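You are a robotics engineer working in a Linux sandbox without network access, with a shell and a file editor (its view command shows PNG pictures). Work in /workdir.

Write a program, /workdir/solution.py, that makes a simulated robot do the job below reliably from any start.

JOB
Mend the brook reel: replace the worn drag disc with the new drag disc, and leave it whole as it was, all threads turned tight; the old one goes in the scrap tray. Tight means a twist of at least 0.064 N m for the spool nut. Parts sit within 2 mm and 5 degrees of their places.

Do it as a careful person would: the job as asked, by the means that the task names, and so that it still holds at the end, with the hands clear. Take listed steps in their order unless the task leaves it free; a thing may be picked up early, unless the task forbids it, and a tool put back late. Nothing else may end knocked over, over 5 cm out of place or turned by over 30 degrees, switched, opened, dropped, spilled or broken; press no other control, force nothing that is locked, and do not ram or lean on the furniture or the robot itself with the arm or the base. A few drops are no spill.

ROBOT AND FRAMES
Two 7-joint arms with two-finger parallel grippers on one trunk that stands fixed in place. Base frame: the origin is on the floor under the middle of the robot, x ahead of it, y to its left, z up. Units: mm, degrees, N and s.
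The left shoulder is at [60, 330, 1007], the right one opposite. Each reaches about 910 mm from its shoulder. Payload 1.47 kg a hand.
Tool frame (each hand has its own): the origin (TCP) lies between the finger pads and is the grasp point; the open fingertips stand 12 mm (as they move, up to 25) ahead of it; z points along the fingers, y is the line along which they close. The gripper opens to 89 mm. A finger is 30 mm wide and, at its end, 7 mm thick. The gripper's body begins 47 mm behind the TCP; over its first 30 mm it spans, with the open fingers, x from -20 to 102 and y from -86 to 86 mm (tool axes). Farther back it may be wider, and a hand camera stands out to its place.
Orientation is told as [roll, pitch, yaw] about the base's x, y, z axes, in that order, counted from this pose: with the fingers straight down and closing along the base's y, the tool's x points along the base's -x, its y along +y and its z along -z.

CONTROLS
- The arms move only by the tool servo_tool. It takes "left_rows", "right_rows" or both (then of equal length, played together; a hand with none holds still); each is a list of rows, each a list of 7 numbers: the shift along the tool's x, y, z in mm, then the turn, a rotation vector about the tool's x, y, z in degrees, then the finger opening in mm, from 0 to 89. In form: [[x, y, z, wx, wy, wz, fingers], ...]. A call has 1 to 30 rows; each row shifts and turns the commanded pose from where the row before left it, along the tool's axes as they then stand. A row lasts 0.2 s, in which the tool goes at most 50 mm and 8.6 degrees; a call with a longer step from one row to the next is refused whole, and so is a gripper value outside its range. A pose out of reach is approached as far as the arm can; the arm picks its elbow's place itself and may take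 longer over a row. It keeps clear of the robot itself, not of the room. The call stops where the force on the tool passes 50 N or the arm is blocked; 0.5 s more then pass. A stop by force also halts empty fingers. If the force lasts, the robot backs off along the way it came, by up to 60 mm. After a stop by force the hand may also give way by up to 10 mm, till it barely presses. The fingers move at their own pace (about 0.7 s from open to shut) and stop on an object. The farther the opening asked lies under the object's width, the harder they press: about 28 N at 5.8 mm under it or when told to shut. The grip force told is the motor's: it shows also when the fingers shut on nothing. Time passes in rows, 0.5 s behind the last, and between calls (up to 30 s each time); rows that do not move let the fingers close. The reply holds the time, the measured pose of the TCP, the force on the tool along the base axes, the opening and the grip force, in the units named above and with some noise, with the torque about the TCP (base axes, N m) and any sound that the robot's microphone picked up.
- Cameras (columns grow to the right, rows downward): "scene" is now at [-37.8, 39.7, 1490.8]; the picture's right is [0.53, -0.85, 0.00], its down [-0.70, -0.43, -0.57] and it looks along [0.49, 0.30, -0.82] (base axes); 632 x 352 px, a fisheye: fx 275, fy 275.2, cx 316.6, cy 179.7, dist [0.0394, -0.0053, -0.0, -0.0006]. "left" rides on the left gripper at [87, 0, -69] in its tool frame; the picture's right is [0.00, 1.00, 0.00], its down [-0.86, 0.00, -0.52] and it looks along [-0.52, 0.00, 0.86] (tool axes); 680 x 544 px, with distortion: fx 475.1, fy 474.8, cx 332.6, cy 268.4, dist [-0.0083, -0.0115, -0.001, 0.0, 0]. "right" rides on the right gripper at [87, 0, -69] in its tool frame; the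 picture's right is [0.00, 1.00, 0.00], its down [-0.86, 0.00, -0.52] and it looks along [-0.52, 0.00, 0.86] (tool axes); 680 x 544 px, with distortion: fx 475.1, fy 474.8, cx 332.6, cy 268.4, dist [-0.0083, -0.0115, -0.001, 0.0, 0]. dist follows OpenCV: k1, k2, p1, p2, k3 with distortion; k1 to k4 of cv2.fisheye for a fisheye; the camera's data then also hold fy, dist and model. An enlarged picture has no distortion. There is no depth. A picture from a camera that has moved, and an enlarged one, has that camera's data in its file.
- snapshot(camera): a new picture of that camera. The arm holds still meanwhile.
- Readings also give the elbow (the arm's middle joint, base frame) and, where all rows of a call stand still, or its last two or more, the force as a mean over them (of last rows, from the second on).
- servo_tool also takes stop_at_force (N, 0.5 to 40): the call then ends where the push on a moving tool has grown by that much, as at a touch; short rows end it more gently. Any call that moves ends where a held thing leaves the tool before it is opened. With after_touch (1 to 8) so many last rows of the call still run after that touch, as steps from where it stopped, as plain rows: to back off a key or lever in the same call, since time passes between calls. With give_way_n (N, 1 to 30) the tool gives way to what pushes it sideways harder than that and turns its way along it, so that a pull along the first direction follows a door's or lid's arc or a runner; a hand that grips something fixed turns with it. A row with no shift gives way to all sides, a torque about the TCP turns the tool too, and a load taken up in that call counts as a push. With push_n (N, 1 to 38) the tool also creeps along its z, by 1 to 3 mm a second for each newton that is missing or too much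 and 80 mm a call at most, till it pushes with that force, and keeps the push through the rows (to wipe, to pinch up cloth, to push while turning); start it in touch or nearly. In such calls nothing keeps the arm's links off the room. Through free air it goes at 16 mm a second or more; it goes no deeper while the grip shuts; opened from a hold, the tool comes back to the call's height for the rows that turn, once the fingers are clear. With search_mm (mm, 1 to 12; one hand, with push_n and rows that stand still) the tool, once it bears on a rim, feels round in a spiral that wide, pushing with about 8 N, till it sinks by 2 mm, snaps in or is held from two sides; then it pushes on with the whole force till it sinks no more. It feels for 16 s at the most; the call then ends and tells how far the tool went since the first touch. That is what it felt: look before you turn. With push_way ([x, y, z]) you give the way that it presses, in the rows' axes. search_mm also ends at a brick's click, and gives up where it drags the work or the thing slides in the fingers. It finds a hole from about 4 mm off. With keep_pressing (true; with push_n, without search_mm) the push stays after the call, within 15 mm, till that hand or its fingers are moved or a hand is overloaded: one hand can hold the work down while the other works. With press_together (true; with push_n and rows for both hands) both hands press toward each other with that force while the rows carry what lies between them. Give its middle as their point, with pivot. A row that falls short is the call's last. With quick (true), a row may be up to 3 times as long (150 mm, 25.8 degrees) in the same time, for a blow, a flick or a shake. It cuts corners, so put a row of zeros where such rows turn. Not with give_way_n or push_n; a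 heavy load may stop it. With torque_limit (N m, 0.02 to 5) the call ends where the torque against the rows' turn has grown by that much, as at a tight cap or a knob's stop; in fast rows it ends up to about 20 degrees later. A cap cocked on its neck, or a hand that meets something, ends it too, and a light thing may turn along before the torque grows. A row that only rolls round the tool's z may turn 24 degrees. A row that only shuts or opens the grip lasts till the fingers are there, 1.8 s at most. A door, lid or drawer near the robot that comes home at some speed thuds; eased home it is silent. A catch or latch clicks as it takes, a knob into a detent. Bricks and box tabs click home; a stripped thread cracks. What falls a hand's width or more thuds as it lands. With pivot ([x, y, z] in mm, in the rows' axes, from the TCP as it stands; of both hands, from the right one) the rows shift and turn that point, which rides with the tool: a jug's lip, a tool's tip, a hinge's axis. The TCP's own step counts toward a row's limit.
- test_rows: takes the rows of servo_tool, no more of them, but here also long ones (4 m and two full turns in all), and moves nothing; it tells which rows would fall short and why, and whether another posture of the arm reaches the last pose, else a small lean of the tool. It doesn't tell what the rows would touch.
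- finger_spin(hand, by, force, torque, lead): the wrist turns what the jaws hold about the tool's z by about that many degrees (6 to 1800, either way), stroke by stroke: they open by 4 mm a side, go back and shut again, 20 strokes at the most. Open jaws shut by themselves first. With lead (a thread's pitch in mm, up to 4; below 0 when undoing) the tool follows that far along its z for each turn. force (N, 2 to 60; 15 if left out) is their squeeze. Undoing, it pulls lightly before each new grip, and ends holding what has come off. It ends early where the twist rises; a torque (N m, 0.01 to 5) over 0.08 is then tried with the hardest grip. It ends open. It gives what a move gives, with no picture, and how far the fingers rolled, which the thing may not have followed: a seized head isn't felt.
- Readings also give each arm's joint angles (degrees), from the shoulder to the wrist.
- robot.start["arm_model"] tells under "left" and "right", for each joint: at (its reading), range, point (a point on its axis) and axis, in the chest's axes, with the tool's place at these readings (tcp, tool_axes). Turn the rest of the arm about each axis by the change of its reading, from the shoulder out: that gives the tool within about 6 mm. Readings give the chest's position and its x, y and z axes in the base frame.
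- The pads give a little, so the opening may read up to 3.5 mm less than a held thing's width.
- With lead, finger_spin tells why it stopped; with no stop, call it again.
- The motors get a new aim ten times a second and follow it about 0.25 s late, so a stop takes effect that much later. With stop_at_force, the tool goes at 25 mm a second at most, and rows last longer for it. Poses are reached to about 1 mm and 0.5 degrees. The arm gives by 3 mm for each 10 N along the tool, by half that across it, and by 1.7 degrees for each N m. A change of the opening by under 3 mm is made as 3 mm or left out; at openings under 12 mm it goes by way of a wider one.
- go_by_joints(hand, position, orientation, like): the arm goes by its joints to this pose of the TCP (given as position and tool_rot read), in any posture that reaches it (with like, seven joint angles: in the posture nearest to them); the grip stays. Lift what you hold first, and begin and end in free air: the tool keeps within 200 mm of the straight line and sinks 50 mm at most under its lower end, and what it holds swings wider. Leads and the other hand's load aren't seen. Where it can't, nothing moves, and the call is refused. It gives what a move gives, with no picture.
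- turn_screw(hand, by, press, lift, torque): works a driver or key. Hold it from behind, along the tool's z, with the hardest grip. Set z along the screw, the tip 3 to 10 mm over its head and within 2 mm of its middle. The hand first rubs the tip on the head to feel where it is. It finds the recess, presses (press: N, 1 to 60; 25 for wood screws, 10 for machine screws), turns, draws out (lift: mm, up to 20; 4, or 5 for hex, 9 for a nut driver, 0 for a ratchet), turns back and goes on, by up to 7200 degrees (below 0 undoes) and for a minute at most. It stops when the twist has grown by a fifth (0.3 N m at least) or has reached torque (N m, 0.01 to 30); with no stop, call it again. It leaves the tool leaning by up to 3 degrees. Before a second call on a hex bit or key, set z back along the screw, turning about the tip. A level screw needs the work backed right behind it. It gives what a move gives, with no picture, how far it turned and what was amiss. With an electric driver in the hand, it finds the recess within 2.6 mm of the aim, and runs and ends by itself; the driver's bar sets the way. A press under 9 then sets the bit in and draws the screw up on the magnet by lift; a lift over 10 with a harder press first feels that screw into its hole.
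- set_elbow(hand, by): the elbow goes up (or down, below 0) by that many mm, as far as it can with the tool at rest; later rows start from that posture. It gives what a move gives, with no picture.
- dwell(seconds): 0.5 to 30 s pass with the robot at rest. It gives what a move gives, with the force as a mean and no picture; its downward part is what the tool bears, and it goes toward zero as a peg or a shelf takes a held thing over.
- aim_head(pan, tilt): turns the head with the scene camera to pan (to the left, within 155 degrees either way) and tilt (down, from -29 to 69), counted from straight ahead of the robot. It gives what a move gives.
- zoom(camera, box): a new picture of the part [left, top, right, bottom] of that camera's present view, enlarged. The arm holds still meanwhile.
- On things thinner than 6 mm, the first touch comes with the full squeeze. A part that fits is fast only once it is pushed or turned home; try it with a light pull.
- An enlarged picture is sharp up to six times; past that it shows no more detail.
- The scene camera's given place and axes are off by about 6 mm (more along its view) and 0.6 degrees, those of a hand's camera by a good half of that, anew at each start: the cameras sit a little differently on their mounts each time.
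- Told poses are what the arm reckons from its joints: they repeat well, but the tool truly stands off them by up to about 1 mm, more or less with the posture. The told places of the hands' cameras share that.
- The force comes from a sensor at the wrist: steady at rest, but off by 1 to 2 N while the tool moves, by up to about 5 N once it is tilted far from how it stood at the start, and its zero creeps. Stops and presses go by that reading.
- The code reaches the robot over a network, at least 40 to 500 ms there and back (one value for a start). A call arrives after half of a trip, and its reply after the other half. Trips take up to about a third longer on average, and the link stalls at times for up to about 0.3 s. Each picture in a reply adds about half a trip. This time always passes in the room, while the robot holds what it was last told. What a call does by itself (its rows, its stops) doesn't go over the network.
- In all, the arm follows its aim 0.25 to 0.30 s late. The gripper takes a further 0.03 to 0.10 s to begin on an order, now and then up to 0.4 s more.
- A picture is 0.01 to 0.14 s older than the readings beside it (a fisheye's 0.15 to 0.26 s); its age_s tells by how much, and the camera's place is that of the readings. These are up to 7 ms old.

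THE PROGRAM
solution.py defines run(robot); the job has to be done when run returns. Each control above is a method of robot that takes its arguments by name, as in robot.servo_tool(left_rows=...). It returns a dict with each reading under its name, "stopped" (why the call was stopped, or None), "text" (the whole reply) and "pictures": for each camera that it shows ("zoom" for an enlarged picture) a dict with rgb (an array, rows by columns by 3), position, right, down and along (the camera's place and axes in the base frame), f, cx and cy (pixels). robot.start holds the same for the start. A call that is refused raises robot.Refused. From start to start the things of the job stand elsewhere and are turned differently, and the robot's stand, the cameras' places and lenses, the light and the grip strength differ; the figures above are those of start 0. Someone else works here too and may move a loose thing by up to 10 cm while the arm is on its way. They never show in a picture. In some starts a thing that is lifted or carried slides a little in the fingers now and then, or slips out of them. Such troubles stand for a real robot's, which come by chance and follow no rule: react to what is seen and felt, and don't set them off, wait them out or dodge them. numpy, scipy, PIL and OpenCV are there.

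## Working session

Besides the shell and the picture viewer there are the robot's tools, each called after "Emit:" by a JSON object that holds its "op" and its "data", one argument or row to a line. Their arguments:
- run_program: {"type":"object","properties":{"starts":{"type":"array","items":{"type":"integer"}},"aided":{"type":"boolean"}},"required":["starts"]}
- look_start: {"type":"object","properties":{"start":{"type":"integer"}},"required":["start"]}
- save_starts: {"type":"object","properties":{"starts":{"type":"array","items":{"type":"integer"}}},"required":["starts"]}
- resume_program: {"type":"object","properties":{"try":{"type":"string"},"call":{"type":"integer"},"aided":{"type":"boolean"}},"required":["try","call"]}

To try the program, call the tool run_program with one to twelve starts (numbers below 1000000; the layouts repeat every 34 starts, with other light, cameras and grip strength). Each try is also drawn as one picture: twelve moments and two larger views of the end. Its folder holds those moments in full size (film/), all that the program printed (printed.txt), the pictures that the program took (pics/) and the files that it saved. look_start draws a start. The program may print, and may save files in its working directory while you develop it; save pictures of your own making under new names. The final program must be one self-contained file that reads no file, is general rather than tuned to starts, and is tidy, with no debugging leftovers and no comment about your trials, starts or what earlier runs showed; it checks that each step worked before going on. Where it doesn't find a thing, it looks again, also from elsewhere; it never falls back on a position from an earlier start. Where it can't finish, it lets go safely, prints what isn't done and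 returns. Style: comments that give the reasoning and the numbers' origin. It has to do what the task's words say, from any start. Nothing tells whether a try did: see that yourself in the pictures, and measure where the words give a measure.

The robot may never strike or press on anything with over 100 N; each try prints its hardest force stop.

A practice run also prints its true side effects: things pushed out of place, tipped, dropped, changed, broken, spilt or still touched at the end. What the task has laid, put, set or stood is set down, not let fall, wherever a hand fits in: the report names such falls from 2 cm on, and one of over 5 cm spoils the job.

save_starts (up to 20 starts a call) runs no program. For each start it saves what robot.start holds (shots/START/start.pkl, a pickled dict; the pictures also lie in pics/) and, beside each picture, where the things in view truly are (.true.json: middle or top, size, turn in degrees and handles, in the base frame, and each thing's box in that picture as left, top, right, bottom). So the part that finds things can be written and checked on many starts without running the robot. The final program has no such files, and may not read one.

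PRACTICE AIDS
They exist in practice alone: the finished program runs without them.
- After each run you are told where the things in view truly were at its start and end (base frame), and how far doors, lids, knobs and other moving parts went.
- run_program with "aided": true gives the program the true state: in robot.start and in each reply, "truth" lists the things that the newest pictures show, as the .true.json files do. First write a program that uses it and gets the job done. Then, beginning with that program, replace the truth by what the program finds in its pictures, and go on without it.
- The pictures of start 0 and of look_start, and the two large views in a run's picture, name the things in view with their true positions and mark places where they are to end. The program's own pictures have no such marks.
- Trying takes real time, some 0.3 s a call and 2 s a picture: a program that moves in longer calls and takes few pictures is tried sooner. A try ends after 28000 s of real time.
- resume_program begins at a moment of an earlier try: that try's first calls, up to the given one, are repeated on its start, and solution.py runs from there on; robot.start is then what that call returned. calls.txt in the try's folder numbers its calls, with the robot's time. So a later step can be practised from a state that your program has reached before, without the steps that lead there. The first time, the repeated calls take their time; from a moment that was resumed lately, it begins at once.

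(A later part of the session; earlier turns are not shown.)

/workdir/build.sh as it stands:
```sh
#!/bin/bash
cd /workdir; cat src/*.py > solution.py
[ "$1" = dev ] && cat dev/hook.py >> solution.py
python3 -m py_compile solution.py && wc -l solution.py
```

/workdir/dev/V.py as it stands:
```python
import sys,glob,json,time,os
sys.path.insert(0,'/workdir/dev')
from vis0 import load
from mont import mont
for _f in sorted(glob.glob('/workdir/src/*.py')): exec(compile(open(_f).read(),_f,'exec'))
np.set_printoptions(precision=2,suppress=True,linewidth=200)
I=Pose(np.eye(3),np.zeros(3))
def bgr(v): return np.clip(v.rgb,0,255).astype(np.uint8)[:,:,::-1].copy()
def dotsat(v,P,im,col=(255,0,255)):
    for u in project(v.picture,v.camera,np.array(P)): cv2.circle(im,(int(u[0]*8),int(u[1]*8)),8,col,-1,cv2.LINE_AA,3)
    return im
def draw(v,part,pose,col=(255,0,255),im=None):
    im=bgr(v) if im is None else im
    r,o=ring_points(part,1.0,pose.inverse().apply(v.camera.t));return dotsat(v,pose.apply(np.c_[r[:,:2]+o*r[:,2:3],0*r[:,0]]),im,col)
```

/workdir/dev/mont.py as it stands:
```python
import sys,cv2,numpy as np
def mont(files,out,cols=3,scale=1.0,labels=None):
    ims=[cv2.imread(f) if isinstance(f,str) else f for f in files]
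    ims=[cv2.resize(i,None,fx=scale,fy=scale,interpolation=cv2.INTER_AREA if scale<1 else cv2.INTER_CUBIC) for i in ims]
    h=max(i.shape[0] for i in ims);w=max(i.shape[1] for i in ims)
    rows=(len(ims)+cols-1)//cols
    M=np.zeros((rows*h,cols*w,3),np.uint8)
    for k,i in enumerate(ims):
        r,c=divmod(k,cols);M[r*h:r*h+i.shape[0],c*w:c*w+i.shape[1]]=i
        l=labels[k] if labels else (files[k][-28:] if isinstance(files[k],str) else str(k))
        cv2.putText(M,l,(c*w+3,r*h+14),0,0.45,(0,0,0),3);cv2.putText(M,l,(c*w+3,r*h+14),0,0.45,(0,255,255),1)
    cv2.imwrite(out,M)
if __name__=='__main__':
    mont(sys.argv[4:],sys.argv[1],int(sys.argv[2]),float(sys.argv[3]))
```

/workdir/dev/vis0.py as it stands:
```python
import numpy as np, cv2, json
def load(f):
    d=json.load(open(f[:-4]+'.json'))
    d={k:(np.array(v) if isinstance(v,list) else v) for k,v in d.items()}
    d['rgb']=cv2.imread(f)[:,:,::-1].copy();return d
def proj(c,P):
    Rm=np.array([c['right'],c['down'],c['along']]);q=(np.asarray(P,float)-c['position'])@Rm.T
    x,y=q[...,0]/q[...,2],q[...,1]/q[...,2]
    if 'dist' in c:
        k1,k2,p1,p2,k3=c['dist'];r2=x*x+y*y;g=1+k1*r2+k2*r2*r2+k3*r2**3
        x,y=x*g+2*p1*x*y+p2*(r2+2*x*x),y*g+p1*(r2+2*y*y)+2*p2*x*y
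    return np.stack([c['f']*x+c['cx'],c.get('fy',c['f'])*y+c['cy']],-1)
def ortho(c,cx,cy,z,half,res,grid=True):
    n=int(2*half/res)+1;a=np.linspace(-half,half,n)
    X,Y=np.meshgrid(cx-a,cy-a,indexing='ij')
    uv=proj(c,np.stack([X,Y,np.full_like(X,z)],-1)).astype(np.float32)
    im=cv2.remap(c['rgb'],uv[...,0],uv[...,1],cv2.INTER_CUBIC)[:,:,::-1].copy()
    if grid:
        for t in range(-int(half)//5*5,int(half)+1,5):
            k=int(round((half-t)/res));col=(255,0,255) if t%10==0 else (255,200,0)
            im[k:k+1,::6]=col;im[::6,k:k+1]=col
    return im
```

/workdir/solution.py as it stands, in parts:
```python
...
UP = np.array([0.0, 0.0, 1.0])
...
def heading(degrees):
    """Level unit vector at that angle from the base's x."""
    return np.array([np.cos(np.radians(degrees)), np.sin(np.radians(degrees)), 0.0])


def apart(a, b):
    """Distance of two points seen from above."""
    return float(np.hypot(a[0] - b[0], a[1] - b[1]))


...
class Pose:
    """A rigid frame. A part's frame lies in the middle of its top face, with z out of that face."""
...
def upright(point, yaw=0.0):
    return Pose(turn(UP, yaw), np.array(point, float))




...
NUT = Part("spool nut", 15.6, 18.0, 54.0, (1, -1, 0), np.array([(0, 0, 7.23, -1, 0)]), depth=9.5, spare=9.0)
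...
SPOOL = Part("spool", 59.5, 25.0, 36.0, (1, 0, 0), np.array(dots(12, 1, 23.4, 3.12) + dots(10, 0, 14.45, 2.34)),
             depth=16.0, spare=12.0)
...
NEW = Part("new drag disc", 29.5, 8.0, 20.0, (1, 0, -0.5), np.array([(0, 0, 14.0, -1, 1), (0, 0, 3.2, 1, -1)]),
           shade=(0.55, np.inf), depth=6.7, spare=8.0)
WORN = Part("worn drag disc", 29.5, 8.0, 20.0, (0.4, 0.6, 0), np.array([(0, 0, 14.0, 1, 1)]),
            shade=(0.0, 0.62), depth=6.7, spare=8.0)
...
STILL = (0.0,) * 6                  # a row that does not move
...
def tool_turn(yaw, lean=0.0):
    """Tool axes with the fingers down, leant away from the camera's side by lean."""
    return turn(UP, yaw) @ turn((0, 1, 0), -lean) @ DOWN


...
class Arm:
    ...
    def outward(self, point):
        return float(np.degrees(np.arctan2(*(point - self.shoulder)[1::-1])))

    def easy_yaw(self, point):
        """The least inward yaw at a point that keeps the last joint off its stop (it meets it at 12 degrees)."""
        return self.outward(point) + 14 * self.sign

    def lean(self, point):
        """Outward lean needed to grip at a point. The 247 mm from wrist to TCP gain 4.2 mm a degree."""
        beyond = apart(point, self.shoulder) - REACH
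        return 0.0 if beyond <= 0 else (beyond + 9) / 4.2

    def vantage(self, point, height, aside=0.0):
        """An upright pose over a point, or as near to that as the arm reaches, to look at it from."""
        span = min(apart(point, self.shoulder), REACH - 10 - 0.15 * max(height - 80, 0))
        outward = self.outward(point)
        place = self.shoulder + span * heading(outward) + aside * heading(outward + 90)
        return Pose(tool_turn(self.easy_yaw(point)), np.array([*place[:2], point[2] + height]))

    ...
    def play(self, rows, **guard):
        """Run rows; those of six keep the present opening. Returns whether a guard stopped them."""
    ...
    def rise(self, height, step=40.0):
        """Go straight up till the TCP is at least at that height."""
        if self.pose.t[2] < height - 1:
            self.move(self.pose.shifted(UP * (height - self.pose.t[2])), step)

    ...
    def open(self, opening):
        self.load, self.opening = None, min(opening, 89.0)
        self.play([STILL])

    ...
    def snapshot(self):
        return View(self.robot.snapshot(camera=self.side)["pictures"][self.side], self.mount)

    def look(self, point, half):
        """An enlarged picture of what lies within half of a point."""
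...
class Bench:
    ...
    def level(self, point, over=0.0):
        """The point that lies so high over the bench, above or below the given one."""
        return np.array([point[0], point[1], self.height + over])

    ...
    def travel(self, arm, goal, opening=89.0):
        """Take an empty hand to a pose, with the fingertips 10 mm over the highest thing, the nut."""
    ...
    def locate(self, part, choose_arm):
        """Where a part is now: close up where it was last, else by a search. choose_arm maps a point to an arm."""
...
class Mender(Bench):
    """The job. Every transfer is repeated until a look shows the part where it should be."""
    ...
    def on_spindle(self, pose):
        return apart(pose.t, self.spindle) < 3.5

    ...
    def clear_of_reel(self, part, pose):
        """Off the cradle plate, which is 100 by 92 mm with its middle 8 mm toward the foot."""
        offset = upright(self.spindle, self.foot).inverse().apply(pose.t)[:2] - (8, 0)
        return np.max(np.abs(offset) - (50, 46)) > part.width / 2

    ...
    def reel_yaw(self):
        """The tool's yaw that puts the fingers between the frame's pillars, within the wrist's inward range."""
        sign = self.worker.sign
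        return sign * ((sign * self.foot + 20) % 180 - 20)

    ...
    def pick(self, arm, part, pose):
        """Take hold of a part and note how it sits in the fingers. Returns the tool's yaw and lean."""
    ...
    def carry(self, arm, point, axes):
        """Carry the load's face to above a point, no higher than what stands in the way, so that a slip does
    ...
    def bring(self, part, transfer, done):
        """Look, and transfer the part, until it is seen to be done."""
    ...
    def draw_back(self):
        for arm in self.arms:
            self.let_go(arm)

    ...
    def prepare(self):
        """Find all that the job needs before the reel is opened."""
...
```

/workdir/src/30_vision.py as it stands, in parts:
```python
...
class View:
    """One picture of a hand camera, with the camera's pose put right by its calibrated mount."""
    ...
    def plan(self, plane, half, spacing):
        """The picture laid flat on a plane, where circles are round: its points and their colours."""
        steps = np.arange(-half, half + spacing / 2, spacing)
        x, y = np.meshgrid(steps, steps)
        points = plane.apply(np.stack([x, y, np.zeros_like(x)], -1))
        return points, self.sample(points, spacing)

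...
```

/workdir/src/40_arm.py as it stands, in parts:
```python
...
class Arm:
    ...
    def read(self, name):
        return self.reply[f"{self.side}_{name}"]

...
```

```bash
cd /workdir && cat > dev/lab1.py <<'E'

import pickle
def _lab(robot):
    m=Mender(robot);m.prepare();arm=m.worker
    rng=np.random.default_rng(int(abs(robot.start['right_position'][0]*1000+m.tray.t[0]*77)))
    names={NUT:'spool nut',SPOOL:'reel spool',NEW:'new drag disc',WORN:'worn drag disc'};k=[0]
    def truth(part):
        for t in _T:
            if t['name']==names[part]: return t
    _T=[]
    def glance(point,half=None):
        rep=robot.snapshot(camera=arm.side);_T[:]=rep.get('truth',[]);return rep['pictures'][arm.side]
    def drop(part,pose):
        m.spare_place=m.level(m.spindle-(90,0,0))
        m.pick(arm,part,pose)
        d=heading(180+rng.uniform(-100,100));r=rng.uniform(3,65 if part is not SPOOL else 75)
        m.carry(arm,m.level(m.spindle+d*(r+rng.choice([-1,1])*12),30),tool_turn(m.reel_yaw()))
        step=arm.pose.R.T@((m.spindle+d*r-arm.pose.t)*(1,1,0))
        arm.load=None;s=rng.uniform(-8,8)
        arm.play([(*step/2,0,0,0,part.width+3),(*step/2,0,0,s,part.width+3),(*step/2,0,0,0,part.width+3),(*STILL,part.width+6)])
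        arm.opening=part.width+6;arm.rise(860);robot.dwell(seconds=1.5)
        m.travel(arm,arm.vantage(m.level(m.spindle+d*r)-60*heading(arm.outward(m.spindle)),210));over=glance(None)
        t=truth(part)
        print(part.name[:9],int(r),t and (np.round(np.array(t['centre'])-m.spindle).astype(int).tolist(),t['tilt']))
        if t is None: return None
        c=np.array(t['centre']);m.places[part]=upright(c+UP*(part.height/2-(6 if part is SPOOL else 0)),t['yaw'])
        if t['tilt']<3 and (c[2]-m.height>part.height/2+8 and part is not SPOOL or True) and not(apart(c,m.spindle)<55 and k[0]%2): return True
        pics=[]
        for pose in [arm.vantage(c,85,-30),arm.vantage(c,85,30)]+[Pose(tool_turn(arm.easy_yaw(c)+a*arm.sign),arm.vantage(c,85).t) for a in(70,140)]:
            try: m.travel(arm,pose);pics.append(arm.look(c,part.width/2+30).picture)
            except Mishap as e: print(e)
        pickle.dump(dict(part=part.name,truth=t,all=list(_T),pics=pics,over=over,mount=(arm.mount.R,arm.mount.t),height=m.height,spindle=m.spindle,foot=m.foot),open('drop%d.pkl'%k[0],'wb'));k[0]+=1
        return t['tilt']<3
    def drops(part,n):
        try:
            for _ in range(n):
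                if part is NUT and m.on_spindle(m.places[part]) and _: return
                pose=m.locate(part,lambda p:arm)
                if not drop(part,pose): return
            m.bring(part,m.to_side,m.clear_of_reel)
        except (Mishap,Stuck) as e: print(e);m.draw_back()
    m.bring(NEW,m.to_side,lambda part,pose:not arm.lean(pose.t))
    drops(NUT,4)
    if rng.random()<0.45: drops(SPOOL,4)
    else: m.bring(SPOOL,m.to_side,m.clear_of_reel)
    if m.clear_of_reel(SPOOL,m.places[SPOOL]):
        drops(WORN,3);drops(NEW,4)
_run=_lab
E
./build.sh dev; cat dev/lab1.py >> solution.py
```

```text
1187 solution.py
```

Emit:
{"op": "run_program", "data": {
  "starts": [7,9,11,13,15,18,20,22,24,26],
  "aided": true
}}

```text
start 7: the program ran to its end; ended at 351 s after 215 calls; force stops 0; side effects: none; picture: runs/019_start7/film.png
truly, at the start (base frame, mm): new drag disc middle [680.0, 34.0, 734.0], turned 48.0 degrees; reel spool middle [710.0, -55.0, 759.0], turned -130.0 degrees; spool nut middle [710.0, -55.0, 775.0], turned -90.0 degrees; scrap tray top [589.0, 69.0, 734.0], turned -70.0 degrees; exhaust header middle [616.0, -405.0, 745.0], turned -80.0 degrees; roll cage middle [700.0, -390.0, 753.0], turned -85.0 degrees; wind deflector middle [615.0, -484.0, 739.0], turned -104.0 degrees; racing seat middle [700.0, -475.0, 747.0], turned -100.0 degrees; scrap tray middle [589.0, 69.0, 741.0], turned -70.0 degrees; parachute pack middle [795.0, -390.0, 739.0], turned -75.0 degrees; small wing middle [608.0, -570.0, 738.0], turned -95.0 degrees; reel frame middle [716.0, -55.0, 754.0], turned -90.0 degrees; thin wheel middle [795.0, -477.0, 751.0], turned -90.0 degrees; paste tub middle [610.0, 340.0, 746.0], turned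 -78.0 degrees; fuel tank middle [700.0, -560.0, 737.0], turned -82.0 degrees; thin wheel middle [795.0, -549.0, 751.0], turned -90.0 degrees
truly, at the end (base frame, mm): new drag disc middle [737.0, -40.0, 753.0], turned -139.0 degrees; reel spool middle [710.0, -156.0, 748.0], turned -130.0 degrees; spool nut middle [762.0, 47.0, 738.0], turned -170.0 degrees; worn drag disc middle [711.0, -75.0, 746.0], turned -89.0 degrees; scrap tray top [589.0, 69.0, 734.0], turned -70.0 degrees; reel frame middle [717.0, -55.0, 754.0], turned -91.0 degrees; brook reel leaflet middle [875.0, -7.0, 863.0], turned -91.0 degrees; scrap tray middle [589.0, 69.0, 741.0], turned -70.0 degrees; paste tub middle [610.0, 340.0, 746.0], turned -78.0 degrees; leader packet middle [700.0, 334.0, 744.0], turned -98.0 degrees; brown carton back bottom flap middle [604.0, 540.0, 741.0], turned to 0.0 degrees (shut 90.0, open 0.0); brown carton back wall middle [685.0, 540.0, 741.0], turned to 178.0 degrees (shut 90.0, open 0.0); nymph case middle [800.0, 338.0, 743.0], turned -84.0 degrees
truly, parts that move: brown carton right bottom flap turns from 90 (shut) to 0 (open) degrees: -0 at the start, -0 to -0 on the way, -0 at the end; brown carton back bottom flap turns from 90 (shut) to 0 (open) degrees: 0 at the start, 0 to 0 on the way, 0 at the end; brown carton right wall turns from 90 (shut) to 0 (open) degrees: 2 at the start, 2 to 2 on the way, 2 at the end; brown carton back wall turns from 90 (shut) to 0 (open) degrees: 178 at the start, 178 to 178 on the way, 178 at the end
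spool nut 34 ([52, 102, 8], 90)
worn drag 4 ([1, -20, 16], 1)
the fingers met something over the worn drag disc
new drag  6 ([27, 15, 23], 131)
real s 627 cpu 6

start 9: the program ran to its end; ended at 307 s after 207 calls; force stops 0; side effects: none; picture: runs/019_start9/film.png
truly, at the start (base frame, mm): new drag disc middle [598.0, -115.0, 734.0], turned -79.0 degrees; reel spool middle [710.0, 45.0, 759.0], turned -130.0 degrees; spool nut middle [710.0, 45.0, 775.0], turned -90.0 degrees; scrap tray top [611.0, 190.0, 734.0], turned -124.0 degrees; exhaust header middle [616.0, -305.0, 745.0], turned -80.0 degrees; roll cage middle [700.0, -290.0, 753.0], turned -85.0 degrees; wind deflector middle [615.0, -384.0, 739.0], turned -104.0 degrees; racing seat middle [700.0, -375.0, 747.0], turned -100.0 degrees; parachute pack middle [795.0, -290.0, 739.0], turned -75.0 degrees; thin wheel middle [795.0, -377.0, 751.0], turned -90.0 degrees; small wing middle [608.0, -470.0, 738.0], turned -95.0 degrees; reel frame middle [716.0, 45.0, 754.0], turned -90.0 degrees; fuel tank middle [700.0, -460.0, 737.0], turned -82.0 degrees; thin wheel middle [795.0, -449.0, 751.0], turned -90.0 degrees; scrap tray middle [611.0, 190.0, 741.0], turned -124.0 degrees; paste tub middle [610.0, 440.0, 746.0], turned -78.0 degrees
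truly, at the end (base frame, mm): new drag disc middle [696.0, 30.0, 753.0], turned -54.0 degrees; reel spool middle [623.0, 107.0, 743.0], turned -130.0 degrees; spool nut middle [678.0, 185.0, 738.0], turned 63.0 degrees; worn drag disc middle [655.0, 38.0, 737.0], turned -91.0 degrees; scrap tray top [607.0, 197.0, 734.0], turned -128.0 degrees; reel frame middle [716.0, 44.0, 754.0], turned -90.0 degrees; brook reel leaflet middle [885.0, 119.0, 863.0], turned -86.0 degrees; scrap tray middle [607.0, 197.0, 741.0], turned -128.0 degrees; exhaust header middle [616.0, -305.0, 745.0], turned -80.0 degrees; wind deflector middle [615.0, -384.0, 739.0], turned -104.0 degrees; small wing middle [608.0, -470.0, 738.0], turned -95.0 degrees; roll cage middle [700.0, -290.0, 753.0], turned -85.0 degrees; parachute pack middle [795.0, -290.0, 739.0], turned -75.0 degrees; racing seat middle [700.0, -375.0, 747.0], turned -100.0 degrees; fuel tank middle [700.0, -460.0, 737.0], turned -82.0 degrees; thin wheel middle [795.0, -377.0, 751.0], turned -90.0 degrees
truly, parts that move: brown carton right bottom flap turns from 90 (shut) to 0 (open) degrees: -0 at the start, -0 to -0 on the way, -0 at the end; brown carton back bottom flap turns from 90 (shut) to 0 (open) degrees: 0 at the start, 0 to 0 on the way, 0 at the end; brown carton right wall turns from 90 (shut) to 0 (open) degrees: 2 at the start, 2 to 2 on the way, 2 at the end
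spool nut 60 ([-26, -43, 13], 0)
spool nut 18 ([-59, 84, 7], 90)
spool 43 ([-86, 62, 12], 166)
worn drag 43 ([-54, -7, 6], 11)
new drag  15 ([-13, -15, 22], 129)
real s 548 cpu 5

start 11: the program ran to its end; ended at 369 s after 190 calls; force stops 0; side effects: none; picture: runs/019_start11/film.png
truly, at the start (base frame, mm): new drag disc middle [599.0, -163.0, 734.0], turned -135.0 degrees; reel spool middle [710.0, -55.0, 759.0], turned -130.0 degrees; spool nut middle [710.0, -55.0, 775.0], turned -90.0 degrees; scrap tray top [626.0, 146.0, 734.0], turned -112.0 degrees; paste tub middle [610.0, 340.0, 746.0], turned -78.0 degrees; scrap tray middle [626.0, 146.0, 741.0], turned -112.0 degrees; leader packet middle [700.0, 334.0, 744.0], turned -98.0 degrees; brown carton right bottom flap middle [608.0, 510.0, 734.0], turned to -0.0 degrees (shut 90.0, open 0.0); nymph case middle [800.0, 338.0, 743.0], turned -84.0 degrees; brown carton back bottom flap middle [604.0, 540.0, 741.0], turned to 0.0 degrees (shut 90.0, open 0.0); brown carton right wall middle [685.0, 510.0, 734.0], turned to 2.0 degrees (shut 90.0, open 0.0); exhaust header middle [616.0, -405.0, 745.0], turned -80.0 degrees; reel frame middle [716.0, -55.0, 754.0], turned -90.0 degrees
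truly, at the end (base frame, mm): new drag disc middle [656.0, -54.0, 737.0], turned -136.0 degrees; reel spool middle [711.0, -158.0, 748.0], turned -130.0 degrees; spool nut middle [582.0, -61.0, 738.0], turned -48.0 degrees; worn drag disc middle [716.0, 27.0, 734.0], turned 87.0 degrees; scrap tray top [626.0, 146.0, 734.0], turned -112.0 degrees; reel frame middle [716.0, -55.0, 754.0], turned -91.0 degrees; scrap tray middle [626.0, 146.0, 741.0], turned -112.0 degrees; brook reel leaflet middle [906.0, -71.0, 863.0], turned -79.0 degrees; paste tub middle [610.0, 340.0, 746.0], turned -78.0 degrees; leader packet middle [700.0, 334.0, 744.0], turned -98.0 degrees; brown carton right bottom flap middle [608.0, 510.0, 734.0], turned to -0.0 degrees (shut 90.0, open 0.0); brown carton back bottom flap middle [604.0, 540.0, 741.0], turned to 0.0 degrees (shut 90.0, open 0.0); brown carton right wall middle [685.0, 510.0, 734.0], turned to 2.0 degrees (shut 90.0, open 0.0); brown carton back wall middle [685.0, 540.0, 741.0], turned to 178.0 degrees (shut 90.0, open 0.0); nymph case middle [800.0, 338.0, 743.0], turned -84.0 degrees
truly, parts that move: brown carton right bottom flap turns from 90 (shut) to 0 (open) degrees: -0 at the start, -0 to -0 on the way, -0 at the end; brown carton back bottom flap turns from 90 (shut) to 0 (open) degrees: 0 at the start, 0 to 0 on the way, 0 at the end; brown carton right wall turns from 90 (shut) to 0 (open) degrees: 2 at the start, 2 to 2 on the way, 2 at the end; brown carton back wall turns from 90 (shut) to 0 (open) degrees: 178 at the start, 178 to 178 on the way, 178 at the end
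spool nut 42 ([-127, -6, 8], 90)
worn drag 51 ([7, 82, 4], 180)
new drag  37 ([-53, 1, 7], 11)
real s 607 cpu 6

start 13: the program ran to its end; ended at 282 s after 166 calls; force stops 0; side effects: fr nut on the floor; picture: runs/019_start13/film.png
truly, at the start (base frame, mm): new drag disc middle [739.0, 272.0, 734.0], turned 21.0 degrees; reel spool middle [710.0, 95.0, 759.0], turned -130.0 degrees; spool nut middle [710.0, 95.0, 775.0], turned -90.0 degrees; scrap tray top [603.0, 260.0, 734.0], turned -115.0 degrees; scrap tray middle [603.0, 260.0, 741.0], turned -115.0 degrees; paste tub middle [610.0, 490.0, 746.0], turned -78.0 degrees; leader packet middle [700.0, 484.0, 744.0], turned -98.0 degrees; exhaust header middle [616.0, -255.0, 745.0], turned -80.0 degrees
truly, at the end (base frame, mm): new drag disc middle [739.0, 272.0, 734.0], turned 21.0 degrees; reel spool middle [682.0, 128.0, 761.0], turned -127.0 degrees; worn drag disc middle [709.0, 95.0, 746.0], turned -87.0 degrees; scrap tray top [603.0, 260.0, 734.0], turned -115.0 degrees; reel frame middle [716.0, 95.0, 754.0], turned -91.0 degrees; scrap tray middle [603.0, 260.0, 741.0], turned -115.0 degrees; brook reel leaflet middle [886.0, 57.0, 863.0], turned -91.0 degrees; wind deflector middle [615.0, -334.0, 739.0], turned -104.0 degrees; exhaust header middle [616.0, -255.0, 745.0], turned -80.0 degrees; small wing middle [608.0, -420.0, 738.0], turned -95.0 degrees; racing seat middle [700.0, -325.0, 747.0], turned -100.0 degrees; roll cage middle [700.0, -240.0, 753.0], turned -85.0 degrees; fuel tank middle [700.0, -410.0, 737.0], turned -82.0 degrees; nymph case middle [800.0, 488.0, 743.0], turned -84.0 degrees; thin wheel middle [795.0, -327.0, 751.0],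 turned -90.0 degrees; thin wheel middle [795.0, -399.0, 751.0], turned -90.0 degrees
truly, parts that move: brown carton right bottom flap turns from 90 (shut) to 0 (open) degrees: -0 at the start, -0 to -0 on the way, -0 at the end
spool nut 33 ([-331, 111, -722], 90)
spool 74 ([-88, 14, 18], 0)
spool 11 ([-28, 34, 31], 23)
real s 509 cpu 5

start 15: the program ran to its end; ended at 330 s after 204 calls; force stops 0; side effects: none; picture: runs/019_start15/film.png
truly, at the start (base frame, mm): new drag disc middle [713.0, -186.0, 734.0], turned -106.0 degrees; reel spool middle [710.0, -55.0, 759.0], turned -130.0 degrees; spool nut middle [710.0, -55.0, 775.0], turned -90.0 degrees; scrap tray top [666.0, 108.0, 734.0], turned -80.0 degrees; exhaust header middle [616.0, -405.0, 745.0], turned -80.0 degrees; scrap tray middle [666.0, 108.0, 741.0], turned -80.0 degrees
truly, at the end (base frame, mm): new drag disc middle [659.0, -23.0, 737.0], turned -180.0 degrees; reel spool middle [615.0, -56.0, 748.0], turned -117.0 degrees; spool nut middle [703.0, -135.0, 738.0], turned 1.0 degrees; worn drag disc middle [691.0, -55.0, 753.0], turned 168.0 degrees; scrap tray top [666.0, 108.0, 734.0], turned -80.0 degrees; reel frame middle [716.0, -55.0, 754.0], turned -89.0 degrees; scrap tray middle [666.0, 108.0, 741.0], turned -80.0 degrees; brook reel leaflet middle [875.0, -19.0, 863.0], turned -92.0 degrees; paste tub middle [610.0, 340.0, 746.0], turned -78.0 degrees; leader packet middle [700.0, 334.0, 744.0], turned -98.0 degrees; brown carton back bottom flap middle [604.0, 540.0, 741.0], turned to 0.0 degrees (shut 90.0, open 0.0); nymph case middle [800.0, 338.0, 743.0], turned -84.0 degrees; parachute pack middle [795.0, -390.0, 739.0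], turned -75.0 degrees; brown carton back wall middle [685.0, 540.0, 741.0], turned to 178.0 degrees (shut 90.0, open 0.0)
truly, parts that move: brown carton right bottom flap turns from 90 (shut) to 0 (open) degrees: -0 at the start, -0 to -0 on the way, -0 at the end; brown carton back bottom flap turns from 90 (shut) to 0 (open) degrees: 0 at the start, 0 to 0 on the way, 0 at the end; brown carton right wall turns from 90 (shut) to 0 (open) degrees: 2 at the start, 2 to 2 on the way, 2 at the end; brown carton back wall turns from 90 (shut) to 0 (open) degrees: 178 at the start, 178 to 178 on the way, 178 at the end; brown carton right top flap turns from 90 (shut) to 0 (open) degrees: -0 at the start, -0 to -0 on the way, -0 at the end
spool nut 3 ([-13, 7, 45], 0)
spool nut 60 ([-7, -79, 8], 90)
worn drag 35 ([-19, 1, 23], 134)
new drag  44 ([-51, 33, 7], 167)
real s 617 cpu 6

start 18: the program ran to its end; ended at 284 s after 189 calls; force stops 0; side effects: none; picture: runs/019_start18/film.png
truly, at the start (base frame, mm): new drag disc middle [637.0, 18.0, 734.0], turned -73.0 degrees; reel spool middle [710.0, 145.0, 759.0], turned -130.0 degrees; spool nut middle [710.0, 145.0, 775.0], turned -90.0 degrees; scrap tray top [682.0, 344.0, 734.0], turned -74.0 degrees; exhaust header middle [616.0, -205.0, 745.0], turned -80.0 degrees; roll cage middle [700.0, -190.0, 753.0], turned -85.0 degrees; wind deflector middle [615.0, -284.0, 739.0], turned -104.0 degrees; reel frame middle [716.0, 145.0, 754.0], turned -90.0 degrees; racing seat middle [700.0, -275.0, 747.0], turned -100.0 degrees; small wing middle [608.0, -370.0, 738.0], turned -95.0 degrees; parachute pack middle [795.0, -190.0, 739.0], turned -75.0 degrees
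truly, at the end (base frame, mm): new drag disc middle [697.0, 117.0, 754.0], turned -53.0 degrees; reel spool middle [727.0, 247.0, 748.0], turned -117.0 degrees; spool nut middle [620.0, 85.0, 739.0], turned -41.0 degrees; worn drag disc middle [681.0, 202.0, 737.0], turned 116.0 degrees; scrap tray top [682.0, 344.0, 734.0], turned -74.0 degrees; reel frame middle [716.0, 145.0, 754.0], turned -90.0 degrees; brook reel leaflet middle [900.0, 254.0, 863.0], turned -85.0 degrees; scrap tray middle [682.0, 344.0, 741.0], turned -74.0 degrees; small wing middle [608.0, -370.0, 738.0], turned -95.0 degrees; wind deflector middle [615.0, -284.0, 739.0], turned -104.0 degrees; roll cage middle [700.0, -190.0, 753.0], turned -85.0 degrees; exhaust header middle [616.0, -205.0, 745.0], turned -80.0 degrees; parachute pack middle [795.0, -190.0, 739.0], turned -75.0 degrees; racing seat middle [700.0, -275.0, 747.0], turned -100.0 degrees; fuel tank middle [700.0, -360.0, 737.0], turned -82.0 degrees; thin wheel middle [795.0, -277.0, 751.0], turned -90.0 degrees
spool nut 61 ([-90, -60, 9], 180)
worn drag 44 ([-29, 57, 7], 169)
new drag  19 ([-13, -28, 24], 34)
real s 513 cpu 5

start 20: the program ran to its end; ended at 271 s after 177 calls; force stops 0; side effects: none; picture: runs/019_start20/film.png
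truly, at the start (base frame, mm): new drag disc middle [733.0, -207.0, 734.0], turned -42.0 degrees; reel spool middle [710.0, -55.0, 759.0], turned -130.0 degrees; spool nut middle [710.0, -55.0, 775.0], turned -90.0 degrees; scrap tray top [630.0, 71.0, 734.0], turned -104.0 degrees; paste tub middle [610.0, 340.0, 746.0], turned -78.0 degrees; scrap tray middle [630.0, 71.0, 741.0], turned -104.0 degrees; leader packet middle [700.0, 334.0, 744.0], turned -98.0 degrees; exhaust header middle [616.0, -405.0, 745.0], turned -80.0 degrees
truly, at the end (base frame, mm): new drag disc middle [727.0, -200.0, 734.0], turned -40.0 degrees; reel spool middle [616.0, -57.0, 748.0], turned -116.0 degrees; worn drag disc middle [653.0, -57.0, 745.0], turned -89.0 degrees; scrap tray top [630.0, 71.0, 734.0], turned -104.0 degrees; reel frame middle [716.0, -56.0, 754.0], turned -89.0 degrees; roll cage middle [700.0, -390.0, 753.0], turned -85.0 degrees; parachute pack middle [795.0, -390.0, 739.0], turned -75.0 degrees; scrap tray middle [630.0, 71.0, 741.0], turned -104.0 degrees; exhaust header middle [616.0, -405.0, 745.0], turned -80.0 degrees; paste tub middle [610.0, 340.0, 746.0], turned -78.0 degrees; brook reel leaflet middle [933.0, 47.0, 863.0], turned -87.0 degrees; thin wheel middle [795.0, -477.0, 751.0], turned -90.0 degrees; leader packet middle [700.0, 334.0, 744.0], turned -98.0 degrees; brown carton right bottom flap middle [608.0, 510.0, 734.0], turned to -0.0 degrees (shut 90.0, open 0.0); brown carton back bottom flap middle [604.0, 540.0, 741.0], turned to 0.0 degrees (shut 90.0, open 0.0); brown carton right wall middle [685.0, 510.0, 734.0], turned to 2.0 degrees (shut 90.0, open 0.0)
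truly, parts that move: brown carton right bottom flap turns from 90 (shut) to 0 (open) degrees: -0 at the start, -0 to -0 on the way, -0 at the end; brown carton back bottom flap turns from 90 (shut) to 0 (open) degrees: 0 at the start, 0 to 0 on the way, 0 at the end; brown carton right wall turns from 90 (shut) to 0 (open) degrees: 2 at the start, 2 to 2 on the way, 2 at the end; brown carton back wall turns from 90 (shut) to 0 (open) degrees: 178 at the start, 178 to 178 on the way, 178 at the end
spool nut 51 ([-78, 63, 8], 180)
worn drag 51 ([-56, -3, 14], 107)
the new drag disc is not in the fingers
real s 523 cpu 5

start 22: the program ran to its end; ended at 254 s after 139 calls; force stops 0; side effects: none; picture: runs/019_start22/film.png
truly, at the start (base frame, mm): new drag disc middle [725.0, -209.0, 734.0], turned 38.0 degrees; reel spool middle [710.0, -55.0, 759.0], turned -130.0 degrees; spool nut middle [710.0, -55.0, 775.0], turned -90.0 degrees; scrap tray top [627.0, 130.0, 734.0], turned -58.0 degrees; exhaust header middle [616.0, -405.0, 745.0], turned -80.0 degrees; roll cage middle [700.0, -390.0, 753.0], turned -85.0 degrees; scrap tray middle [627.0, 130.0, 741.0], turned -58.0 degrees; reel frame middle [716.0, -55.0, 754.0], turned -90.0 degrees; wind deflector middle [615.0, -484.0, 739.0], turned -104.0 degrees; paste tub middle [610.0, 340.0, 746.0], turned -78.0 degrees; racing seat middle [700.0, -475.0, 747.0], turned -100.0 degrees; parachute pack middle [795.0, -390.0, 739.0], turned -75.0 degrees; thin wheel middle [795.0, -477.0, 751.0], turned -90.0 degrees; small wing middle [608.0, -570.0, 738.0], turned -95.0 degrees; leader packet middle [700.0, 334.0, 744.0], turned -98.0 degrees; fuel tank middle [700.0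, -560.0, 737.0], turned -82.0 degrees
truly, at the end (base frame, mm): new drag disc middle [725.0, -209.0, 734.0], turned 38.0 degrees; reel spool middle [669.0, -77.0, 759.0], turned -109.0 degrees; spool nut middle [628.0, -84.0, 739.0], turned -91.0 degrees; worn drag disc middle [709.0, -55.0, 746.0], turned -92.0 degrees; scrap tray top [627.0, 130.0, 734.0], turned -58.0 degrees; reel frame middle [716.0, -55.0, 754.0], turned -91.0 degrees; scrap tray middle [627.0, 130.0, 741.0], turned -58.0 degrees; brook reel leaflet middle [906.0, 17.0, 863.0], turned -95.0 degrees; paste tub middle [610.0, 340.0, 746.0], turned -78.0 degrees; leader packet middle [700.0, 334.0, 744.0], turned -98.0 degrees; brown carton right bottom flap middle [608.0, 510.0, 734.0], turned to -0.0 degrees (shut 90.0, open 0.0); parachute pack middle [795.0, -390.0, 739.0], turned -75.0 degrees; brown carton back bottom flap middle [604.0, 540.0, 741.0], turned to 0.0 degrees (shut 90.0, open 0.0); brown carton right wall middle [685.0, 510.0, 734.0], turned to 2.0 degrees (shut 90.0, open 0.0); brown carton back wall middle [685.0, 540.0, 741.0], turned to 178.0 degrees (shut 90.0, open 0.0); nymph case middle [800.0, 338.0, 743.0], turned -84.0 degrees
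truly, parts that move: brown carton right bottom flap turns from 90 (shut) to 0 (open) degrees: -0 at the start, -0 to -0 on the way, -0 at the end; brown carton back bottom flap turns from 90 (shut) to 0 (open) degrees: 0 at the start, 0 to 0 on the way, 0 at the end; brown carton right wall turns from 90 (shut) to 0 (open) degrees: 2 at the start, 2 to 2 on the way, 2 at the end; brown carton back wall turns from 90 (shut) to 0 (open) degrees: 178 at the start, 178 to 178 on the way, 178 at the end
spool nut 62 ([-79, -28, 9], 180)
spool 14 ([-41, -22, 29], 29)
real s 481 cpu 4

start 24: the program ran to its end; ended at 320 s after 203 calls; force stops 1, the hardest at 50 N; side effects: none; picture: runs/019_start24/film.png
truly, at the start (base frame, mm): new drag disc middle [711.0, 193.0, 734.0], turned -76.0 degrees; reel spool middle [710.0, 95.0, 759.0], turned -130.0 degrees; spool nut middle [710.0, 95.0, 775.0], turned -90.0 degrees; scrap tray top [612.0, 286.0, 734.0], turned -120.0 degrees; paste tub middle [610.0, 490.0, 746.0], turned -78.0 degrees; exhaust header middle [616.0, -255.0, 745.0], turned -80.0 degrees; scrap tray middle [612.0, 286.0, 741.0], turned -120.0 degrees; leader packet middle [700.0, 484.0, 744.0], turned -98.0 degrees; roll cage middle [700.0, -240.0, 753.0], turned -85.0 degrees; wind deflector middle [615.0, -334.0, 739.0], turned -104.0 degrees; reel frame middle [716.0, 95.0, 754.0], turned -90.0 degrees; brown carton right bottom flap middle [608.0, 660.0, 734.0], turned to -0.0 degrees (shut 90.0, open 0.0); racing seat middle [700.0, -325.0, 747.0], turned -100.0 degrees; brown carton back bottom flap middle [604.0, 690.0, 741.0], turned to 0.0 degrees (shut 90.0, open 0.0)
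truly, at the end (base frame, mm): new drag disc middle [706.0, 117.0, 745.0], turned -135.0 degrees; reel spool middle [613.0, 96.0, 748.0], turned -138.0 degrees; spool nut middle [670.0, 122.0, 744.0], turned -78.0 degrees; worn drag disc middle [692.0, 91.0, 752.0], turned 171.0 degrees; scrap tray top [612.0, 286.0, 734.0], turned -120.0 degrees; reel frame middle [717.0, 95.0, 754.0], turned -89.0 degrees; brook reel leaflet middle [899.0, 91.0, 863.0], turned -88.0 degrees; scrap tray middle [612.0, 286.0, 741.0], turned -120.0 degrees; wind deflector middle [615.0, -334.0, 739.0], turned -104.0 degrees; exhaust header middle [616.0, -255.0, 745.0], turned -80.0 degrees; small wing middle [608.0, -420.0, 738.0], turned -95.0 degrees; racing seat middle [700.0, -325.0, 747.0], turned -100.0 degrees; roll cage middle [700.0, -240.0, 753.0], turned -85.0 degrees; fuel tank middle [700.0, -410.0, 737.0], turned -82.0 degrees; nymph case middle [800.0, 488.0, 743.0], turned -84.0 degrees; thin wheel middle [795.0, -327.0, 751.0], turned -90.0 degrees
truly, parts that move: brown carton right bottom flap turns from 90 (shut) to 0 (open) degrees: -0 at the start, -0 to -0 on the way, -0 at the end; brown carton back bottom flap turns from 90 (shut) to 0 (open) degrees: 0 at the start, 0 to 0 on the way, 0 at the end
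spool nut 38 ([-42, 27, 13], 0)
the left arm was stopped: stopped in row 2 (left hand): the force on the tool passed its limit at 50 N (the readings are from after the stop); the commanded pose is now the measured one
worn drag 60 ([-25, -43, 8], 0)
worn drag 3 ([-20, -4, 22], 47)
new drag  37 ([-6, 22, 14], 9)
real s 565 cpu 6

start 26: the program ran to its end; ended at 351 s after 218 calls; force stops 0; side effects: none; picture: runs/019_start26/film.png
truly, at the start (base frame, mm): new drag disc middle [754.0, 229.0, 734.0], turned -19.0 degrees; reel spool middle [710.0, 145.0, 759.0], turned -130.0 degrees; spool nut middle [710.0, 145.0, 775.0], turned -90.0 degrees; scrap tray top [625.0, -6.0, 734.0], turned -75.0 degrees; exhaust header middle [616.0, -205.0, 745.0], turned -80.0 degrees; scrap tray middle [625.0, -6.0, 741.0], turned -75.0 degrees; wind deflector middle [615.0, -284.0, 739.0], turned -104.0 degrees; roll cage middle [700.0, -190.0, 753.0], turned -85.0 degrees; racing seat middle [700.0, -275.0, 747.0], turned -100.0 degrees; small wing middle [608.0, -370.0, 738.0], turned -95.0 degrees
truly, at the end (base frame, mm): new drag disc middle [705.0, 120.0, 746.0], turned 11.0 degrees; reel spool middle [617.0, 143.0, 748.0], turned -131.0 degrees; spool nut middle [675.0, 252.0, 739.0], turned 79.0 degrees; worn drag disc middle [731.0, 179.0, 743.0], turned 58.0 degrees; scrap tray top [625.0, -6.0, 734.0], turned -75.0 degrees; reel frame middle [716.0, 144.0, 754.0], turned -89.0 degrees; scrap tray middle [625.0, -6.0, 741.0], turned -75.0 degrees; brook reel leaflet middle [934.0, 132.0, 863.0], turned -89.0 degrees; small wing middle [608.0, -370.0, 738.0], turned -95.0 degrees; wind deflector middle [615.0, -284.0, 739.0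], turned -104.0 degrees; roll cage middle [700.0, -190.0, 753.0], turned -85.0 degrees; exhaust header middle [616.0, -205.0, 745.0], turned -80.0 degrees; parachute pack middle [795.0, -190.0, 739.0], turned -75.0 degrees; racing seat middle [700.0, -275.0, 747.0], turned -100.0 degrees; fuel tank middle [700.0, -360.0, 737.0], turned -82.0 degrees; thin wheel middle [795.0, -277.0, 751.0], turned -90.0 degrees
spool nut 51 ([-35, 107, 9], 180)
worn drag 12 ([-1, 0, 16], 0)
worn drag 3 ([21, 34, 13], 163)
new drag  18 ([-5, -25, 16], 170)
real s 601 cpu 7
```

```bash
cd /workdir && cat >> dev/V.py <<'E'
import pickle
def drops():
    D=[]
    for f in sorted(glob.glob('/workdir/runs/019*/drop*.pkl')):
        d=pickle.load(open(f,'rb'));d['file']=f.split('/')[-2][9:]+'/'+f[-5]
        d['P']={p.name:p for p in(NUT,SPOOL,NEW,WORN)}[d['part']];m=Pose(*d['mount']);d['views']=[View(p,m) for p in d['pics']];d['ov']=View(d['over'],m)
        if d['truth']['centre'][2]>700:D.append(d)
    return D
def tile(ims,cols,w=None):
    if w: ims=[cv2.resize(i,(w,w*i.shape[0]//i.shape[1]),interpolation=cv2.INTER_AREA) for i in ims]
    ims=ims+[ims[0]*0]*(-len(ims)%cols)
    cv2.imwrite('/workdir/dev/o.png',np.vstack([np.hstack(ims[i:i+cols]) for i in range(0,len(ims),cols)]))
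def label(im,s): cv2.putText(im,s,(5,40),0,1.3,(255,0,255),3);return im
E
cat > dev/t6.py <<'E'
exec(open('/workdir/dev/V.py').read())
D=drops();print(len(D),D[0]['truth'],D[0]['views'][0].rgb.shape)
D.sort(key=lambda d:(d['part'],d['truth']['tilt']))
tile([label(bgr(d['views'][0]),f"{d['file']} {d['truth']['tilt']}") for d in D],7,230)
E
python3 dev/t6.py
```

```text
27 {'name': 'spool nut', 'centre': [582.0, -61.0, 738.0], 'size': [16.0, 16.0, 18.0], 'yaw': -48.0, 'tilt': 90, 'foot_top_z': [727.0, 749.0]} (545, 680, 3)
```

View /workdir/dev/o.png

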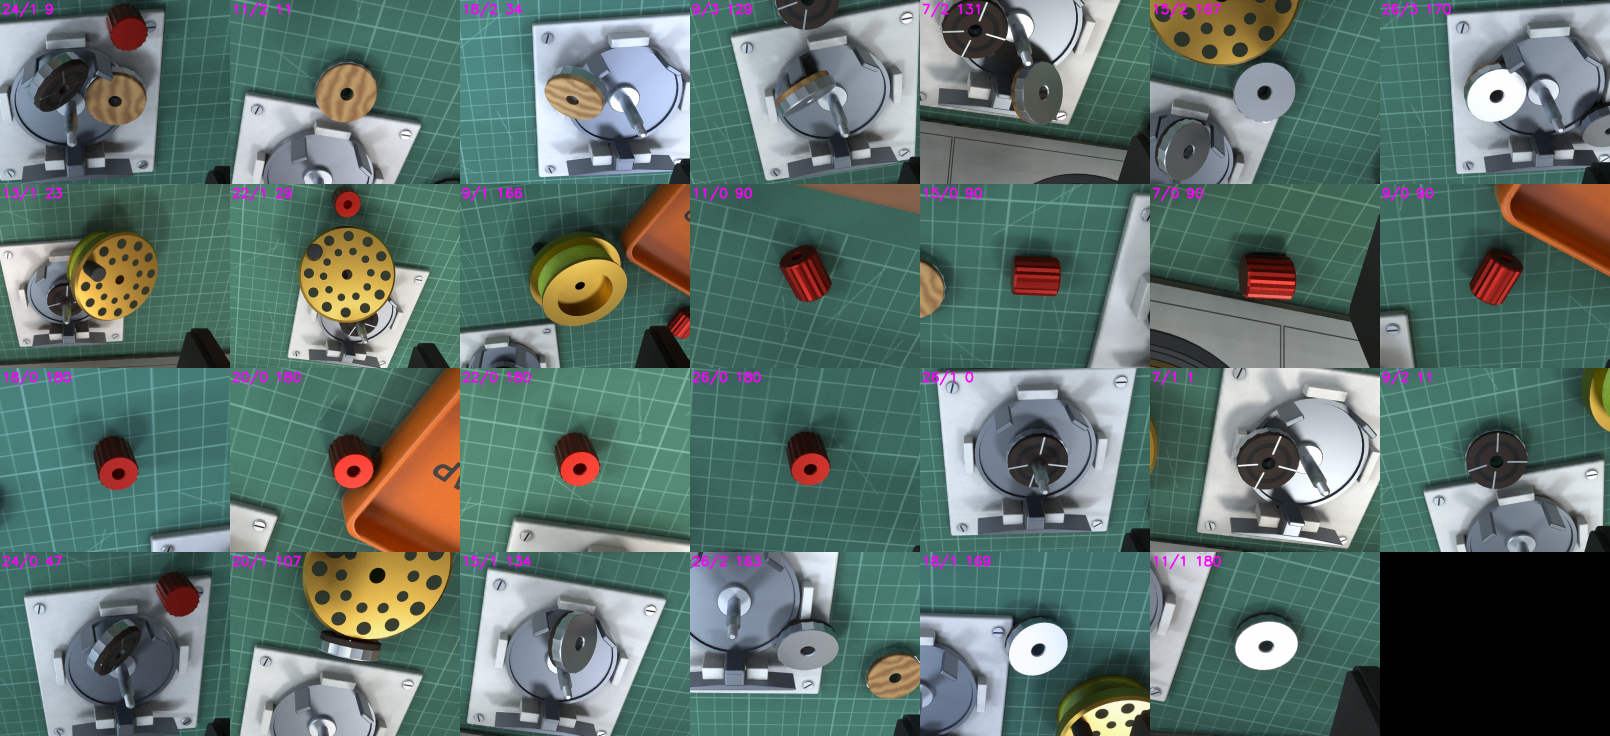

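```bash
cd /workdir && cat > dev/t6.py <<'E'
exec(open('/workdir/dev/V.py').read())
D={d['file']:d for d in drops()}
d=D['26/1'];ims=[]
def grid(im,half,sp):
    for t in range(-int(half)//10*10+10,int(half)+1,10):
        k=int(round((half+t)/sp));c=(255,0,255) if t==0 else (255,255,0)
        for j in range(0,im.shape[0],6): im[k%im.shape[0],j]=c;im[j,k%im.shape[0]]=c
    return im
for h in (12,15,29):
    for v in d['views'][1:]:
        pts,rgb=v.plan(upright(d['spindle']+UP*h,d['foot']),60,0.3)
        ims.append(label(grid(np.nan_to_num(rgb).astype(np.uint8)[::-1,:,::-1].copy(),60,0.3),str(h)))
ims=ims[:3]+ims[6:]
e=D['9/1'];ims+=[cv2.resize(bgr(v)[72:472,140:540],ims[0].shape[:2]) for v in e['views'][1:]]
tile(ims,3);print(d['foot'],e['truth'])
E
python3 dev/t6.py
```

```text
0.22772217 {'name': 'reel spool', 'centre': [623.0, 107.0, 743.0], 'size': [59.0, 59.0, 37.0], 'yaw': -130.0, 'tilt': 166, 'foot_top_z': [718.0, 768.0]}
```

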